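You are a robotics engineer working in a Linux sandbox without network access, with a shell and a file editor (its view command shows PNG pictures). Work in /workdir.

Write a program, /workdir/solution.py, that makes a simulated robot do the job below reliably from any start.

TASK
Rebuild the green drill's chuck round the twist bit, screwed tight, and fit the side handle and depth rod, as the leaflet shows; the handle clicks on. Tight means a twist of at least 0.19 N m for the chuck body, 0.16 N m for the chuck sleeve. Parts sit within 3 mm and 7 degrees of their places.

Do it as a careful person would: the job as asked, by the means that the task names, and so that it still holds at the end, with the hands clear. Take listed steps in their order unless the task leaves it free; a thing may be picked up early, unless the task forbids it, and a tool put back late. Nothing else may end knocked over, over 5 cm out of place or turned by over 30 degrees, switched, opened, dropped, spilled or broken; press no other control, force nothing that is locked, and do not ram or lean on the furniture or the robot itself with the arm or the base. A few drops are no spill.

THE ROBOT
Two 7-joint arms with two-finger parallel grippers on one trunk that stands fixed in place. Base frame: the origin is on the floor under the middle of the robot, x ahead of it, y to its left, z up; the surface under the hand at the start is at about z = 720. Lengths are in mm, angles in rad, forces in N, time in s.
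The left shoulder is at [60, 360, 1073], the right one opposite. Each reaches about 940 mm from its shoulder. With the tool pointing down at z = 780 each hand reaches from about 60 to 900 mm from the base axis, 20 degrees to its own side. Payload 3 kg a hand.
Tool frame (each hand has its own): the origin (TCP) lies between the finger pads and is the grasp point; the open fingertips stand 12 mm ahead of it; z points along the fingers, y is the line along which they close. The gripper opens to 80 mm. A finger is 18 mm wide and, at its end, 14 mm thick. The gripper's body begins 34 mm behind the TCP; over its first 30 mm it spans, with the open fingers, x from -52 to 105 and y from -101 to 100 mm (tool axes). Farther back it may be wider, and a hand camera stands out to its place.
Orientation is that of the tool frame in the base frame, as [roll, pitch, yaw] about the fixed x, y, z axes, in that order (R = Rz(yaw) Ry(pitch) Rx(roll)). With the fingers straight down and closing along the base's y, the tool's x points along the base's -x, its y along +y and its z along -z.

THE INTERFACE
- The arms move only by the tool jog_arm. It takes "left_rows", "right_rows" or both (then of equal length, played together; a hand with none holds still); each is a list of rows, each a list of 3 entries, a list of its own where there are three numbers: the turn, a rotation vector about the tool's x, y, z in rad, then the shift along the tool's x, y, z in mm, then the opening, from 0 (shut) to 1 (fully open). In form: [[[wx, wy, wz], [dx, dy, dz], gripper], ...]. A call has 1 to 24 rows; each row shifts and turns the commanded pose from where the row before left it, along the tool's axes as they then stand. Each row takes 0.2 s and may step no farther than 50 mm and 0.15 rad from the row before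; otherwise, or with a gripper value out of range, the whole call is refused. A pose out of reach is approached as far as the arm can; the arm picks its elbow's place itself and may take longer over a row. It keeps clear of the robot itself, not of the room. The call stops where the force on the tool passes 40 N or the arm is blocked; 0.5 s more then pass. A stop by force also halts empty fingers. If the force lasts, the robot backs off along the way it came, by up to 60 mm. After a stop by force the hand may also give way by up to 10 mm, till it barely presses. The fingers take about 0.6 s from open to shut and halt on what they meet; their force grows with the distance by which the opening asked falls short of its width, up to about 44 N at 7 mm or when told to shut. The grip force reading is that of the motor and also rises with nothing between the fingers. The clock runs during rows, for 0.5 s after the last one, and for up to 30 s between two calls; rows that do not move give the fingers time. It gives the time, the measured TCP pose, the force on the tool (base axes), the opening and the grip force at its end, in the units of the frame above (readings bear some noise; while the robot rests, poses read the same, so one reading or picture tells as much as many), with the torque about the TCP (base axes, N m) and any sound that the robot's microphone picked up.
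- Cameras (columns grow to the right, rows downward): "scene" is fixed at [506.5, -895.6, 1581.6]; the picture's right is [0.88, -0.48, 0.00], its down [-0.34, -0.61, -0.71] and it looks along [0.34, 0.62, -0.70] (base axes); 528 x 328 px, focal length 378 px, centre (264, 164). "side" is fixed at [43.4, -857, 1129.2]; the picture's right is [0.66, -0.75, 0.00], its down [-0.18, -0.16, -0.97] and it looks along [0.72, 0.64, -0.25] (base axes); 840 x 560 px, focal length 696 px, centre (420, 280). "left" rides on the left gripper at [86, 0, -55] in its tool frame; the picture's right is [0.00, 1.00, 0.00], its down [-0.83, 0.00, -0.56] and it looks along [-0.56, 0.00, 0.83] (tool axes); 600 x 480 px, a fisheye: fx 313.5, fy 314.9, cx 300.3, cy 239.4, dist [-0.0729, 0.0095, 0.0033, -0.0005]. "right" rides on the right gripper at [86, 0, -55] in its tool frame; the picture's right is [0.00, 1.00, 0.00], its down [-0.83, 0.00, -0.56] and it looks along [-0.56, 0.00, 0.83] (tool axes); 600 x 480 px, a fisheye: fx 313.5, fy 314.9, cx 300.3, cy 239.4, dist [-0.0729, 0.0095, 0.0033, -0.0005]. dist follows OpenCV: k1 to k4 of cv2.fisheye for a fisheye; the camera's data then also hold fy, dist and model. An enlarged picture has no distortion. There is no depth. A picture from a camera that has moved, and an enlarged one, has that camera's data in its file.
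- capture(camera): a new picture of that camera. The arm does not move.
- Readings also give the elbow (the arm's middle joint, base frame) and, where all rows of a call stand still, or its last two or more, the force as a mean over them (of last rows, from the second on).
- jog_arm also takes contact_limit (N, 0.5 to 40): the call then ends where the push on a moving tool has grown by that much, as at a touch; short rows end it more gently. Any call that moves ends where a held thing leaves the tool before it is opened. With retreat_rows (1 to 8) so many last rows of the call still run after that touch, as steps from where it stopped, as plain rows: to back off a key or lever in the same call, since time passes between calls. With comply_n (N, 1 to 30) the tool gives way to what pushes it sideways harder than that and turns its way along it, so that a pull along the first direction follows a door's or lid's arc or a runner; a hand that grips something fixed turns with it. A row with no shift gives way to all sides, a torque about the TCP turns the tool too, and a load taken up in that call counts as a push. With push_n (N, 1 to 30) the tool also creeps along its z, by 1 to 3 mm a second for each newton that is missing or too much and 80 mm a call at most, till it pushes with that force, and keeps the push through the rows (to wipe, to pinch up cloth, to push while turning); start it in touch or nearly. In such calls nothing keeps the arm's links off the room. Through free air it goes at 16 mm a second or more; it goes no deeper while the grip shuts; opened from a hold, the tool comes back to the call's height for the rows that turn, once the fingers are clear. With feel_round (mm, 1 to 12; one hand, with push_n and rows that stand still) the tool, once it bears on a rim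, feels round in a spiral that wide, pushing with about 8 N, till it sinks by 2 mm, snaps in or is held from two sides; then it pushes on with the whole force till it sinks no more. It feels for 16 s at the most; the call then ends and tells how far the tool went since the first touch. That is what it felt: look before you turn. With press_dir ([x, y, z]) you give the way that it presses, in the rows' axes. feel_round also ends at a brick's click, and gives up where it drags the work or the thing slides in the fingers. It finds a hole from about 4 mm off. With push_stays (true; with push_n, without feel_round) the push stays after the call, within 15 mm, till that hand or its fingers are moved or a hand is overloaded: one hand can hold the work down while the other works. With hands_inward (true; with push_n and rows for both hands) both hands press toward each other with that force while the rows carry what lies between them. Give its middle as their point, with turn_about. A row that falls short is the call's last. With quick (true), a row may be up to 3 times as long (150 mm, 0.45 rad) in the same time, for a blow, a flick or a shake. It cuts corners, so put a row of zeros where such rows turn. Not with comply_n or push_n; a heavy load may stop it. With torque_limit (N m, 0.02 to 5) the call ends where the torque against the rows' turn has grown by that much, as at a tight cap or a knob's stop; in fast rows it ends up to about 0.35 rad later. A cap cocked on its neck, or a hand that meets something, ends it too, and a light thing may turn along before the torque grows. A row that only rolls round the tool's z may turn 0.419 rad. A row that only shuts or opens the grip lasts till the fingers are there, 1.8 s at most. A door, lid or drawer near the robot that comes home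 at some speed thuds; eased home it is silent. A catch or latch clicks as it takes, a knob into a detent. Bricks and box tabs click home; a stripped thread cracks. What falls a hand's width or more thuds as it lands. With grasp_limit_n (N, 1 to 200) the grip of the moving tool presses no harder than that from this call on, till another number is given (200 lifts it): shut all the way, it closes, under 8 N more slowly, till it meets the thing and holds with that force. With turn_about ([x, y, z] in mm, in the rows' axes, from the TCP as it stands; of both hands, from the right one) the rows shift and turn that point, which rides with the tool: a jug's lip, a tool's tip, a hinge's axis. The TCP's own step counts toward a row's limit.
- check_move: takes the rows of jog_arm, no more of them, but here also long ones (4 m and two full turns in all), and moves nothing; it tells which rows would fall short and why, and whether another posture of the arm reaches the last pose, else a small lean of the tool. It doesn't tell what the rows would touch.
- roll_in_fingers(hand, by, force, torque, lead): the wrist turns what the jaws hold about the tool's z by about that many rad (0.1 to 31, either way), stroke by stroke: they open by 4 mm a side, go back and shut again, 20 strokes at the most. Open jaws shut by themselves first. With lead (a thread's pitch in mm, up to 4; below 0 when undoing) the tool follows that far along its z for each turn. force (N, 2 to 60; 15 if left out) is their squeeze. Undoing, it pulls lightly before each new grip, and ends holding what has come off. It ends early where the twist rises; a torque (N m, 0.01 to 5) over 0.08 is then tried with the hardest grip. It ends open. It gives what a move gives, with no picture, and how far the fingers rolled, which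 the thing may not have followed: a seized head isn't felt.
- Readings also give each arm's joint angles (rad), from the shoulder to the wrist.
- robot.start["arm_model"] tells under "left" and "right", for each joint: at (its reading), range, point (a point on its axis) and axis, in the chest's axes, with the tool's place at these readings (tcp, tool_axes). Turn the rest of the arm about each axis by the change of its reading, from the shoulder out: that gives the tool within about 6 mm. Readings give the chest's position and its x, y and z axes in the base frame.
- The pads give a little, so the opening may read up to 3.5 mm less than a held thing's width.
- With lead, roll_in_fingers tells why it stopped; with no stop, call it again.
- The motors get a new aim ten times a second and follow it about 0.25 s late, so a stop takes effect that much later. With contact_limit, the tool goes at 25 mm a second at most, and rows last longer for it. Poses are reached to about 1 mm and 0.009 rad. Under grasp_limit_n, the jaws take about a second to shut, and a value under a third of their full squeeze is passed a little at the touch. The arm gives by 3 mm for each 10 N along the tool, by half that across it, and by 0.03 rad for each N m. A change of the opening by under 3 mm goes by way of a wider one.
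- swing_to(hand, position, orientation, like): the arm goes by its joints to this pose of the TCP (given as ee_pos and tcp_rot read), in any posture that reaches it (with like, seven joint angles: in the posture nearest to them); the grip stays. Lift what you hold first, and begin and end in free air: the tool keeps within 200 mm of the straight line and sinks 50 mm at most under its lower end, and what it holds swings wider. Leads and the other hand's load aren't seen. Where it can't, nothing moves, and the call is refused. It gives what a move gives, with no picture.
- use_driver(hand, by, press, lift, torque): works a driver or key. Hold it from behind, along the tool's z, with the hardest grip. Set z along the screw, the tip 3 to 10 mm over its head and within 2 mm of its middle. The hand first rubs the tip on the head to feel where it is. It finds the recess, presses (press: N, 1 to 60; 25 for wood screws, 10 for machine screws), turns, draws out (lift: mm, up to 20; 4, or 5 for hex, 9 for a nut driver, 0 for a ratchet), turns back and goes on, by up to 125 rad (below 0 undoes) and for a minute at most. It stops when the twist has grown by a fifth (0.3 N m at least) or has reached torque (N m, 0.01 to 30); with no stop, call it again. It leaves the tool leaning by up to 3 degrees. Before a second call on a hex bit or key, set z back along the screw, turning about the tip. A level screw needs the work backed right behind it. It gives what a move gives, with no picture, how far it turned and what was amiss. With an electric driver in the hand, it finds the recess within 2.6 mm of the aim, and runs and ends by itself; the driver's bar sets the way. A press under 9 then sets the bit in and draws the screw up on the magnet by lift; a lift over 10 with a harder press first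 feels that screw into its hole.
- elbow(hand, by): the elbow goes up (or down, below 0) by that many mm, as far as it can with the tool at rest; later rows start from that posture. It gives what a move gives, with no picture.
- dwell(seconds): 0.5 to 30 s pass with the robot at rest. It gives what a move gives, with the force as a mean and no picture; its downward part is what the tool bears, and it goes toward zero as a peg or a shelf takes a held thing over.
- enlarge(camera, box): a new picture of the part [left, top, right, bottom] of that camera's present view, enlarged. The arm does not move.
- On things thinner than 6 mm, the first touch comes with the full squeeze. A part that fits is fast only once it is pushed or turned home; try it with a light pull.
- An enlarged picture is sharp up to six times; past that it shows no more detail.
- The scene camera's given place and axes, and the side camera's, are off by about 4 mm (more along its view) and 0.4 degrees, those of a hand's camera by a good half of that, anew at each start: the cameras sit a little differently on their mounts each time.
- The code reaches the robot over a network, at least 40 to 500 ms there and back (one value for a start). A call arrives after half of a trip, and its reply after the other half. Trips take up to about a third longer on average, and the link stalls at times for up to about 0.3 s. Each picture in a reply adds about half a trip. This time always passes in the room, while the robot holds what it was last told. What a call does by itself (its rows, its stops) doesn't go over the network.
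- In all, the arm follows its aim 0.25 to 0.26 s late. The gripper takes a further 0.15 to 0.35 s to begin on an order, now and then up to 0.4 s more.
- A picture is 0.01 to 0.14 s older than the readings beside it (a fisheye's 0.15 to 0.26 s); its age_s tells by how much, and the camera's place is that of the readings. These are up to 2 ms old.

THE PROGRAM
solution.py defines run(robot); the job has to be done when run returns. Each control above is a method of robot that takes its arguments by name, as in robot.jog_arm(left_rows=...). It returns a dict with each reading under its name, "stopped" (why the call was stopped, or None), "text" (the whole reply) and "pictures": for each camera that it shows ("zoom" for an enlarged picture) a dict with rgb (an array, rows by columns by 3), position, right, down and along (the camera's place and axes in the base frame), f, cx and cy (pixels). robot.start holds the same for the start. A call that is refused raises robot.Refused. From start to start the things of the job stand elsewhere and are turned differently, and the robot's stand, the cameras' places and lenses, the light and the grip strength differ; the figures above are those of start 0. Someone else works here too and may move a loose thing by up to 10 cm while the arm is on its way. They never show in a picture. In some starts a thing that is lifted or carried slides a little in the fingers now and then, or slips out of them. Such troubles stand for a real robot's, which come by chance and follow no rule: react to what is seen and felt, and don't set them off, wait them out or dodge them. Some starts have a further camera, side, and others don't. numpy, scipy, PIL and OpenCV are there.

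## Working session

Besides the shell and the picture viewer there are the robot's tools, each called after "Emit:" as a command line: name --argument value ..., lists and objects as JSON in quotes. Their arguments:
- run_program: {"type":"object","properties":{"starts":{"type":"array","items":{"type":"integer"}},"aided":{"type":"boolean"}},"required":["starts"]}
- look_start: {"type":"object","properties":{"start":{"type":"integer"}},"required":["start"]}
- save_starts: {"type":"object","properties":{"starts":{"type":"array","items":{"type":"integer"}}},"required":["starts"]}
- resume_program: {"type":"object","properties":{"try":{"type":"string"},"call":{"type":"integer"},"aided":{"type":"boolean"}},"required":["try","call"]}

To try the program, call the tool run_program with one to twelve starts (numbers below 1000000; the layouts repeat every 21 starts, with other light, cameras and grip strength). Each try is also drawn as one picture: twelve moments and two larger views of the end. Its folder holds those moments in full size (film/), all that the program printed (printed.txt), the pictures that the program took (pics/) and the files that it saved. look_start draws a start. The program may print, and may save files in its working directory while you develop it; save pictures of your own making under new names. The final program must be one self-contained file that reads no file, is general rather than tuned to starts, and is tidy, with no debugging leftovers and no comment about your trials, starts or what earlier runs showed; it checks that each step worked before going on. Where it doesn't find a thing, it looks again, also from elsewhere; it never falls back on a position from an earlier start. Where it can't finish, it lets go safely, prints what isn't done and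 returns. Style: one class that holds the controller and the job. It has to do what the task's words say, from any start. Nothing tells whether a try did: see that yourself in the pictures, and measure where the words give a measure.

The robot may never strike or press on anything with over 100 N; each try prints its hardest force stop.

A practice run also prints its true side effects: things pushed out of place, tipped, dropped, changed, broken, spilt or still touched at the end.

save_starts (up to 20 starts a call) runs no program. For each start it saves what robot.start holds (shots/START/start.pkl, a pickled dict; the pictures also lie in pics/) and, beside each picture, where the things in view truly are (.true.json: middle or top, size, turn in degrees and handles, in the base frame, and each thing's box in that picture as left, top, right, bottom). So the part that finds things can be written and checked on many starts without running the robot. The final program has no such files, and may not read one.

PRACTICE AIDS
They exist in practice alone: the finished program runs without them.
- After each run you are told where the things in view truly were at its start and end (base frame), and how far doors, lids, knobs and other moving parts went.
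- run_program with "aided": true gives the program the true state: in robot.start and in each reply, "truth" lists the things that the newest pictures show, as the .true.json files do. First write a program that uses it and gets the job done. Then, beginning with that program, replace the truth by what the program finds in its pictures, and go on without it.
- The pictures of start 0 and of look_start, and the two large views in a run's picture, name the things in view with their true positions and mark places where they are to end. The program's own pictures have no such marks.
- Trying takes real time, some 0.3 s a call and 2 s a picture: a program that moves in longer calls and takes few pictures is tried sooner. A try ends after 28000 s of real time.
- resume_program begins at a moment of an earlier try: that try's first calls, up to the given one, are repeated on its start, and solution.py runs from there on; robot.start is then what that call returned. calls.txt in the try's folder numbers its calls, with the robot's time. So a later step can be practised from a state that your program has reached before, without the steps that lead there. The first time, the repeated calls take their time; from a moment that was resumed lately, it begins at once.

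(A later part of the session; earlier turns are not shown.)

```bash
cd /workdir; sed -n 330,600p b.py; cat dev.py; cat solution.py; cat p1.py
```

```text
    def plan(self, part, goal, stroke):
        """The next grip on a part, and where that grip takes it: to the goal, or to the table on the way there."""
        picks = self.ways(part, [part.pose], 22, (0, *self.rises(part)), part.grips)
        ends = self.ways(part, [goal], 10, (0, 13), [g for g in part.grips if g.final], ['right'] if stroke else SIDE)
        if stroke:
            ends = [way for way in ends if stroke[1] < wrist_yaw('right', way.place @ way.grip.pose) < stroke[0]]
        stops = None
        for leg in range(4):
            best = {way.key: way for way in sorted(ends, key=lambda way: -way.cost)}
            pairs = [(pick, best[pick.key]) for pick in picks if pick.key in best]
            if pairs:
                return *min(pairs, key=lambda pair: pair[0].cost + pair[1].cost), leg == 0
            stops = stops or self.ways(part, self.free_places(part), 22, (0, 45), part.grips)
            onward = {}
            for way in stops:
                if way.key in best:
                    onward[way.index] = min(onward.get(way.index, np.inf), way.cost + best[way.key].cost)
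            ends = [Record(**{**vars(way), 'cost': way.cost + onward[way.index]}) for way in stops if way.index in onward]
        raise RuntimeError(f'the {part.name} cannot be gripped where it lies')

    @staticmethod
    def rises(part):
        """How far over its grip a hand halts for a last look at a part, and how far it then lifts the part."""
        return (14, part.depth + 14) if part.depth else (32, 45)

    def pick(self, part, way, end, last_leg):
        """Grips a part and lifts it."""
        hand, grip, (rise, lift) = way.hand, way.grip, self.rises(part)
        self.opening[hand] = min(grip.width + 22, 80.0)
        self.travel(hand, raised(way.place @ grip.pose, rise))
        form = sunk(part.form, part.depth) if part.depth else part.form
        yaws = [0] if part.round and abs(part.pose[2, 2]) > 0.9 or part.depth else (0, -3, 3, -6, 6)
        P, share = self.measure(hand, form, way.place, 4 if part.depth else 7, yaws, tilt=0.01 if part.depth else 0)
        if share < 0.5:
            part.last_seen, part.pose, part.depth = part.pose[:3, 3], None, 0
            raise RuntimeError(f'the {part.name} is not where it was')
        part.pose, T = P, P @ grip.pose
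        self.settle(hand, raised(T, rise))
        self.go(hand, T, 5, contact_limit=5)
        if gap(self.tool(hand), T)[0] > 3 or not -4.5 < self.grip(hand, 0) - grip.width < 2:
            raise RuntimeError(f'the fingers missed the {part.name}')
        hold = pose((inv(self.tool(hand)) @ T)[:3, 3] * (1, 0, 1)) @ inv(grip.pose)
        self.held = Record(hand=hand, part=part, grip=grip, hold=hold, place=end.place, last_leg=last_leg)
        step, part.pose, part.depth = 4 if part.depth else 10, None, 0
        self.go(hand, raised(self.tool(hand), lift), step)

    def hover(self, rise):
        """Carries the held part to that height over its place and checks how it sits in the fingers."""
        held = self.held
        self.travel(held.hand, self.within_reach(held.hand, raised(held.place, rise) @ inv(held.hold)))
        self.check_hold()
        return held.hand, held.place @ inv(held.hold)

    def let_go(self, margin, rise):
        """Opens the fingers and takes the hand up; the part stays at its place."""
        held, self.held = self.held, None
        held.part.pose = held.place
        self.grip(held.hand, held.grip.width + margin)
        self.lift(held.hand, rise)

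    def set_down(self):
        """Stands the held part on the table."""
        hand, T = self.hover(45)
        self.go(hand, raised(T, 6), 5, contact_limit=4)
        self.go(hand, raised(T, -4), 0.8, contact_limit=2)
        off = (self.tool(hand) - T)[:3, 3]
        if off[2] > 4.5:
            raise RuntimeError(f'something lies where the {self.held.part.name} was to stand')
        self.held.place = shifted(self.held.place, off * (1, 1, 0))
        self.let_go(22, 32)

    def fetch(self, part, goal, rise, stroke=None):
        """Brings a part to that height over its goal. Returns the hand and the tool's pose at the goal."""
        for _ in range(6):
            if not self.held:
                if part.pose is None:
                    self.locate(part)
                self.pick(part, *self.plan(part, goal, stroke))
            if self.held.last_leg:
                return self.hover(rise)
            self.set_down()
        raise RuntimeError(f'the {part.name} does not come into the right grip')

    # ------------------------------------------------------------ joining

    def insert(self, hand, T, depth, wide, short=3.0):
        """Lowers the held part by depth into its seat at the tool pose T, feeling round where it meets a rim."""
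        self.settle(hand, raised(T, depth + 4), 0.4)
        self.go(hand, raised(T, -3), 2, contact_limit=3)
        for _ in range(3):
            before = self.tool(hand)[2, 3]
            if before < T[2, 3] + short:
                return
            self.press(hand, 8, feel_round=wide)
            if self.tool(hand)[2, 3] > before - 1.5:
                break
        if self.tool(hand)[2, 3] > T[2, 3] + short:
            raise RuntimeError(f'the {self.held.part.name} does not go in')

    def stroke(self, first, last):
        """The right wrist's yaws at the ends of a stroke, given in degrees from the line from shoulder to chuck."""
        out = self.drill[:2, 3] - self.robot.start['arm_model']['right']['point'][0][:2]
        return np.arctan2(out[1], out[0]) + first * DEG, np.arctan2(out[1], out[0]) + last * DEG

    def tighten(self, hand, grip, axis, last, torque):
        """Turns on in ever smaller steps. Tells whether the twist has come up to torque."""
        self.grip(hand, 0)
        twists = [0.0]
        while len(twists) < 30 and wrist_yaw(hand, self.tool(hand)) > last:
            turn = np.clip((torque - twists[-1]) / 2.5, 0.015, 0.06)
            self.jog(hand, [inv(grip.pose) @ upright(yaw=-turn) @ grip.pose, pose(), pose()])
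            lever = (self.tool(hand)[:3, 3] - axis) / 1000
            twists.append(abs(self.state[hand + '_moment'][2] + np.cross(lever, self.state[hand + '_ft_force'])[2]))
            if min(twists[-2:]) > torque or min(twists[-8:]) > 0.8 * torque:
                return True
            if len(twists) > 6 and max(twists[-3:]) < 0.25 * torque:
                break
        return False

    def screw(self, part, seat, pitch, stroke, step, torque):
        """Screws a part that stands on its thread down to the height seat, stroke by stroke, and tightens it."""
        hand, grip, axis = 'right', part.grips[0], part.pose[:3, 3].copy()
        first, last = stroke
        for _ in range(int(1.6 * (axis[2] - seat) / pitch * 2 * np.pi / (first - last)) + 4):
            self.grip(hand, grip.width + 12)
            start = upright(axis, first) @ grip.pose
            back = first - wrist_yaw(hand, self.tool(hand))
            rows = int(np.ceil(abs(back) / step))
            self.jog(hand, [inv(grip.pose) @ upright(yaw=back / max(rows, 1)) @ grip.pose] * rows)
            self.settle(hand, start, 0.8)
            self.grip(hand, 0, 26)
            rows = int(np.ceil((first - last) / step))
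            turn = (first - last) / rows
            onward = inv(grip.pose) @ upright(-pitch * turn / 2 / np.pi * UP, -turn) @ grip.pose
            stopped = self.jog(hand, [onward] * rows, torque_limit=0.5 * torque)
            axis[2] = max(seat, axis[2] - (first - wrist_yaw(hand, self.tool(hand))) * pitch / 2 / np.pi)
            part.pose = upright(axis)
            if stopped and self.tighten(hand, grip, axis, last - 5 * DEG, torque):
                self.grip(hand, grip.width + 18)
                self.lift(hand, 35)
                return
        raise RuntimeError(f'the {part.name} does not come tight')

    def confirm(self, hand, part, form, P, yaws=(0,), within=2.5):
        """Checks by a picture that a part sits at the pose P."""
        seen, share = self.measure(hand, form, P, 3, yaws, height=2, tilt=0.02)
        far, askew = gap(seen, P)
        if share < 0.4 or far > within or askew > 5 * DEG:
            raise RuntimeError(f'the {part.name} does not sit in its place')
        return seen

    # ------------------------------------------------------------ the steps

    def fit_handle(self, handle):
        seat = self.drill @ pose((0, 0, -22))
        hand, T = self.fetch(handle, seat, 52)
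        self.insert(hand, T, 22, 3, short=10)
        self.press(hand, 12)
        self.press(hand, 20)
        self.let_go(20, 45)
        handle.pose = self.confirm(hand, handle, HANDLE, seat, (0, -3, 3))

    def fit_body(self, body):
        seat, stroke = upright(self.drill[:3, 3] + 3.85 * UP), self.stroke(185, -88)
        hand, T = self.fetch(body, raised(seat, 6), 22, stroke)
        self.insert(hand, T, 7, 3, short=3.5)
        body.pose, self.held = self.held.place, None
        self.screw(body, seat[2, 3], 1.27, stroke, 0.3, 0.3)
        body.pose, share = self.measure(hand, FACE, seat, 1.5, range(0, 120, 4), height=0.7)
        if share < 0.6:
            raise RuntimeError('the chuck body does not sit in its place')

    def fit_jaw(self, jaw):
        slot = self.body.pose @ upright(yaw=[other is jaw for other in self.jaws].index(True) * 120 * DEG) @ pose((SLOT, 0, BODY_TOP - SLOT_DEPTH))
        hand, T = self.fetch(jaw, raised(slot, 6), 36)
        self.insert(hand, raised(T, -3), 12, 2, short=5)
        self.held.place = slot
        self.let_go(9, 25)
        self.confirm(hand, jaw, sunk(JAW, SLOT_DEPTH), slot)

    def fit_bit(self, bit):
        seat = raised(self.body.pose, 13)
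        hand, T = self.fetch(bit, seat, 52)
        self.insert(hand, T, 37, 3, short=8)
        self.press(hand, 10)
        self.held.place = self.tool(hand) @ self.held.hold
        self.let_go(16, 20)
        self.confirm(hand, bit, sunk(BIT, 38), bit.pose)

    def fit_sleeve(self, sleeve):
        seat, stroke = raised(self.body.pose, 11.5), self.stroke(192, 117)
        hand, T = self.fetch(sleeve, raised(seat, 4.5), 104, stroke)
        self.settle(hand, raised(T, 100), 1)
        self.go(hand, raised(T, 40), 5, contact_limit=5)
        self.insert(hand, T, 34, 3, short=4)
        sleeve.pose, self.held = self.held.place, None
        self.screw(sleeve, seat[2, 3], 1.5, stroke, 0.14, 0.26)
        self.confirm(hand, sleeve, SLEEVE, seat)

    def fit_rod(self, rod):
        seat = self.handle.pose @ pose((LUG, 0, RING_TOP - 30))
        hand, T = self.fetch(rod, seat, 45)
        self.insert(hand, T, 30, 3, short=8)
        self.press(hand, 12)
        self.let_go(16, 20)
        self.confirm(hand, rod, sunk(ROD, 29), rod.pose)

    def back_off(self):
        """Takes the hands up and away from whatever they touch; an empty one opens first."""
        for hand in SIDE:
            if gap(self.tool(hand), HOME[hand])[0] > 15:
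                if not self.held and self.width(hand) > 1:
                    self.grip(hand, self.width(hand) + 10)
                self.go(hand, raised(self.tool(hand), 30), 5, contact_limit=15)

    def attempt(self, step, *arguments):
        """Does a step, with fresh tries after a trouble. Returns what went wrong last, if it stays undone."""
        trouble = None
        for _ in range(6):
            try:
                if trouble:
                    self.back_off()
                step(*arguments)
                return None
            except (RuntimeError, self.robot.Refused) as error:
                trouble = error
                print(f'Trouble: {trouble}.')
        return trouble

    def finish(self):
        for hand in SIDE:
            self.park(hand)

    def run(self):
        steps = [self.fit_handle, self.fit_body, *[self.fit_jaw] * 3, self.fit_bit, self.fit_sleeve, self.fit_rod]
        left = list(zip(steps, self.parts))
        trouble = self.attempt(self.survey)
        while left and not trouble:
            trouble = self.attempt(*left[0])
            left = left if trouble else left[1:]
        self.attempt(self.finish)
        if trouble:
            print(f"Not fitted: {', '.join(part.name for _, part in left)}; {trouble}.")
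        else:
            print('The chuck is rebuilt and tight; the side handle and the depth rod are on.')


def run(robot):
    Job(robot).run()
"""dev harness: records replies, logs to log.txt, draws overlays"""
import pickle, os, time, sys, glob, traceback, shutil, builtins, numpy as np, cv2
import main
from main import *
np.set_printoptions(precision=2, suppress=True, linewidth=220)
LOG=None
def log(*a):
    if LOG: LOG.write(' '.join(str(x) for x in a)+'\n'); LOG.flush()
    else: builtins.print(*a)
def dec(r):
    for p in r.get('pictures',{}).values(): p['rgb']=cv2.imdecode(p['rgb'],1)
    return r
def load(run,n): return dec(pickle.load(open(f'/workdir/runs/{run}/rec/{n:04d}.pkl','rb'))[2])
def views(run): return pickle.load(open(f'/workdir/runs/{run}/views.pkl','rb'))
def view(run,n,V=None):
    d=(V or views(run))[n]; p=list(load(run,n)['pictures'].values())[0]
    return view_of(p,d['camera'],d['hiders']),d
def fmt(T): return f"{T[:3,3]} yaw{np.degrees(yaw_of(T)):.1f} tilt{np.degrees(np.arccos(np.clip(T[2,2],-1,1))):.1f}"
class Rec:
    """records replies; replays the first `upto` calls of run `src` before going live"""
    def __init__(s, robot, src=None, upto=0, save=True):
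        s._r=robot; s.n=0; s.src=src and f'/workdir/runs/{src}'; s.upto=upto; s.save=save; s.truth={}; s.cpu=time.process_time()
        s.Refused=robot.Refused if robot is not None else type('Refused',(Exception,),{})
        s.start=pickle.load(open(f'{s.src}/rec/start.pkl','rb')) if src else robot.start
        if save: os.makedirs('rec',exist_ok=True); pickle.dump(s.start,open('rec/start.pkl','wb'))
    def __getattr__(s,name):
        def f(**kw):
            s.n+=1; cpu=time.process_time()-s.cpu
            if s.n<=s.upto:
                fn=f'{s.src}/rec/{s.n:04d}.pkl'
                if not os.path.exists(fn): raise SystemExit('end of record')
                n0,k0,r=pickle.load(open(fn,'rb'))
                if n0!=name: raise SystemExit(f'replay differs at {s.n}: {n0} vs {name}')
                if s.save: os.link(fn,f'rec/{s.n:04d}.pkl')
                dec(r)
            else:
                try: r=getattr(s._r,name)(**kw)
                except s.Refused as e: log('REFUSED',name,e); s.n-=1; raise
                if s.save:
                    c=dict(r); c['pictures']={k:{**p,'rgb':cv2.imencode('.png',p['rgb'])[1]} for k,p in r.get('pictures',{}).items()}
                    pickle.dump((name,kw,c),open(f'rec/{s.n:04d}.pkl','wb'))
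            s.t=r.get('time',0)
            if name not in('enlarge','capture') and not (name=='dwell' and kw['seconds']<=.5):
                h=kw.get('hand') or ('left' if 'left_rows' in kw else 'right')
                o=' '.join(f"{k.replace('_rows','').replace('contact_limit','cl')}={len(v) if 'rows' in k else v}" for k,v in kw.items() if k not in('press_dir','like','orientation','position'))
                ex=[l for l in r['text'].split('\n') if not l.startswith(('time','left','right','chest','stops so far'))]
                ex=' | '.join(ex); ex=ex.replace(' (left hand)','').replace(' (right hand)','')
                if 'changed by as much' in ex: ex=ex[:ex.index('the force on the tool changed')]+'CONTACT'+(ex[ex.index('heard'):] if 'heard' in ex else '')
                fr=sys._getframe(1); st=[]
                while fr:
                    if fr.f_code.co_filename.endswith('main.py') and fr.f_code.co_name not in('call','jog','play','go','run','attempt'): st.append(fr.f_code.co_name)
                    fr=fr.f_back
                log(f"#{s.n} t={r.get('time')} {'<'.join(st[:2])} {'' if name=='jog_arm' else name} {o} p={r.get(h+'_ee_pos')} F={r.get(h+'_ft_force')} Mz={r.get(h+'_moment')[2]} w={r.get(h+'_width')} {'cpu%.1f'%cpu if cpu>1.5 else ''} {ex[:330]}".replace(', ',' '))
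            if r.get('truth'): s.last_truth=r['truth']
            s.cpu=time.process_time()
            return r
        return f
def overlay(view,form,T,text=''):
    im=(255*(np.clip(np.exp(view.log)-12,0,255)[:,:,::-1]/255.)**.7).astype(np.uint8).copy()
    for u,v in project(view,apply(T,seen_edges(view,form,T)[:,:3]))-.5:
        if abs(u)<3000 and abs(v)<3000: cv2.circle(im,(int(u*16),int(v*16)),20,(0,255,0),-1,cv2.LINE_AA,4)
    cv2.putText(im,text,(4,im.shape[0]-10),0,.7,(0,255,255),2)
    return im
NAMES={'HANDLE':'handle','BODY':'body','FACE':'body','SLEEVE':'sleeve','JAW':'jaw','BIT':'bit','ROD':'rod'}
def form_name(form):
    for k,v in vars(main).items():
        if v is form: return k
    for k in NAMES:
        v=getattr(main,k)
        if form.solids and v.solids and form.solids[0] is v.solids[0]: return k
    return 'X'
def true_of(rec,name,near):
    c=[t for t in getattr(rec,'last_truth',[]) if name in t['name']]
    return min(c,key=lambda t:np.linalg.norm(near-t['centre'])) if c else None
def rig(rec,pics=True):
    fit0=main.fit
    def fit1(views,form,T,*a,**k):
        P,share=fit0(views,form,T,*a,**k); nm=form_name(form); who=sys._getframe(1).f_code.co_name
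        if who=='measure': who=sys._getframe(2).f_code.co_name
        txt=''
        if nm in NAMES:
            full=getattr(main,'BODY' if nm=='FACE' else nm).points; c=apply(P,(full.min(0)+full.max(0))/2); t=true_of(rec,NAMES[nm],c)
            if t: txt=f"err{np.round(c-t['centre'],1)} true yaw{t['yaw']} tilt{t['tilt']} z{t['foot_top_z']}"
        log('  fit',rec.n,who,nm,fmt(P),f'share={share:.2f}',txt)
        if pics:
            os.makedirs('ov',exist_ok=True)
            for i,v in enumerate(views): cv2.imwrite(f'ov/{rec.n:04d}_{who}_{nm}{i}.jpg',overlay(v,form,P,f'{share:.2f}'))
        return P,share
    main.fit=fit1
    def say(*a): log('>>>',rec.n,*a); builtins.print(f'#{rec.n} t={rec.t}',*a)
    main.print=say
    pic0=Job.picture; rec.views={}
    def pic1(self,hand,*a,**k):
        v=pic0(self,hand,*a,**k); fr=sys._getframe(1); st=[]
        while fr: st.append(fr.f_code.co_name); fr=fr.f_back
        rec.views[rec.n]=dict(hand=hand,camera=v.camera,hiders=v.hiders,T=self.tool(hand),hold=self.held and self.held.hold,part=self.held and self.held.part.name,stack=st,truth=getattr(rec,'last_truth',None),width=self.width(hand))
        if pics: pickle.dump(rec.views,open('views.pkl','wb'))
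        return v
    Job.picture=pic1
    plan0=Job.plan
    def plan1(self,part,*a,**k):
        t0=time.process_time(); r=plan0(self,part,*a,**k); w,e=r[:2]
        log('  plan',part.name,w.hand,'grip',[g is w.grip for g in part.grips].index(True),'at',np.round(split(w.hand,w.place@w.grip.pose)/([1]*3+[DEG]*4)),'to',np.round(split(w.hand,e.place@w.grip.pose)/([1]*3+[DEG]*4)),r[2],f'{w.cost:.2f} {e.cost:.2f} cpu{time.process_time()-t0:.1f}')
        return r
    Job.plan=plan1
def go(robot,src=None,upto=0,job=None):
    global LOG
    LOG=open('log.txt','w'); shutil.copy('/workdir/main.py','main_used.py')
    rec=Rec(robot,src,upto); rig(rec)
    try: (job or Job)(rec).run()
    except Exception: log(traceback.format_exc()); builtins.print(traceback.format_exc()[-500:])
    log('END t',rec.t,'cpu',time.process_time())
if __name__=='__main__':
    rec=Rec(None,sys.argv[1],10**6,save=False); os.chdir('/workdir/tmp'); rig(rec); Job(rec).run()
import sys; sys.path.insert(0,'/workdir')
import dev
def run(robot):
    dev.go(robot)
# offline planner test on all layouts
import pickle,json,glob,time,sys
from dev import *
LEAF={0:(932,-462,-88),1:(974,-264,-97),2:(968,-440,-93),3:(888,-409,-90),4:(962,-430,-104),5:(968,-458,-79),6:(967,-513,-99),7:(961,-274,-96),8:(1005,-288,-92),9:(901,-393,-105),10:(864,-381,-100),11:(952,-420,-85),12:(1035,-435,-90),13:(900,-285,-100),14:(944,-317,-99),15:(884,-285,-85),16:(882,-368,-102),17:(998,-392,-89),18:(965,-390,-104),19:(959,-380,-75)}
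def setup(n):
    st=pickle.load(open(f'shots/{n}/start.pkl','rb')); j=Job(Record(start=st))
    tr={t['name']:t for t in json.load(open(f'shots/{n}/pics/000_scene.true.json'))['things']}
    off=100 if n in(1,7,8,9,15,17) else 50 if n in (4,13,19) else 0
    drill=j.drill=upright((780,-130+off,940),-90*DEG); rack=upright((800,130+off,754.5),-90*DEG); leaflet=upright((*LEAF[n][:2],720),LEAF[n][2]*DEG)
    j.bulk = [apply(drill, s) for s in DRILL_BULK] + [apply(rack, BURR), apply(leaflet, LEAFLET_BULK)]
    boards = [apply(drill, PLATE) - 3 * UP, apply(rack, RACK_BULK) - 3 * UP]
    j.fixtures = np.vstack([skin(j.bulk[:-1] + boards, 6), skin(j.bulk[-1:], 12) - 12 * leaflet[:3, 1]])
    for part, hole in zip([*j.jaws, j.bit, j.rod], [*JAW_HOLES, BIT_HOLE, ROD_HOLE]): part.pose, part.depth = rack @ pose(hole), -hole[2]
    t=tr['side handle']; j.handle.pose=upright((*t['centre'][:2],720),t['yaw']*DEG)@pose((45.3,0,0))
    j.body.pose=upright((*tr['chuck body']['centre'][:2],720)); j.sleeve.pose=upright((*tr['chuck sleeve']['centre'][:2],720))
    def play(hand,poses,**o):
        T=poses[-1]; j.state[hand+'_ee_pos']=T[:3,3]; j.state[hand+'_tcp_rot']=Rot.from_matrix(T[:3,:3]).as_euler('xyz'); j.rows+=len(poses)
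        r=j.clearance(hand,poses,j.width(hand),j.obstacles())[0]; j.minroom=min(j.minroom,r.min())
        if r.min()<2: print('   low',hand,len(poses),r.argmin(),r.min(),split(hand,poses[r.argmin()]))
    j.play=play; j.rows=0; j.minroom=99
    for h in SIDE: play(h,[HOME[h]])
    return j
def sim(j,part,goal,rise,hands=None):
    txt=''
    for _ in range(4):
        w,e,last=j.plan(part,goal,hands); h=w.hand
        a=split(h,w.place@w.grip.pose); b=split(h,e.place@w.grip.pose)
        j.minroom=99; j.opening[h]=min(80,w.grip.width+22); j.state[h+'_width']=j.opening[h]
        j.travel(h,raised(w.place@w.grip.pose,j.rises(part)[0])); d=part.depth; part.pose=None; part.depth=0
        j.held=Record(hand=h,part=part,grip=w.grip,hold=inv(w.grip.pose)); j.state[h+'_width']=w.grip.width
        j.play(h,[raised(w.place@w.grip.pose,d+6 if d else 45)]); j.travel(h,j.within_reach(h,raised(e.place@w.grip.pose,rise if last else 45)))
        j.held=None; part.pose=e.place; j.opening[h]=j.state[h+'_width']=min(80,w.grip.width+16); j.play(h,[j.within_reach(h,raised(e.place@w.grip.pose,25))])
        txt+=f" {h[0]}{[g is w.grip for g in part.grips].index(True)}({a[6]/DEG:.0f}>{b[6]/DEG:.0f} c{w.cost:.1f},{e.cost:.1f} r{j.minroom:.0f})"
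        if last: return txt
if __name__=='__main__':
  for n in map(int,sys.argv[1:]):
    j=setup(n); D=j.drill; B=upright(D[:3,3]+3.85*UP,n*17*DEG); t0=time.time(); out=[]
    goals=[(D@pose((0,0,-22)),52,None),(raised(B,6),22,j.stroke(185,-88)),*[(B@upright(yaw=k*120*DEG)@pose((SLOT,0,24)),36,None) for k in range(3)],(raised(B,13),52,None),(raised(B,16),104,j.stroke(192,117)),(D@pose((LUG,0,-22+RING_TOP-30)),45,None)]
    for part,(g,r,hs) in zip(j.parts,goals):
        try: out.append(part.name.split()[1]+sim(j,part,g,r,hs))
        except RuntimeError as e: out.append('FAIL '+str(e)); j.held=None; [j.play(h,[HOME[h]]) for h in SIDE]
        part.pose=B if part is j.body else raised(g,-6) if 'jaw' in part.name else g
    print(n,f'{time.time()-t0:.0f}s rows{j.rows}',' | '.join(out),flush=True)
```

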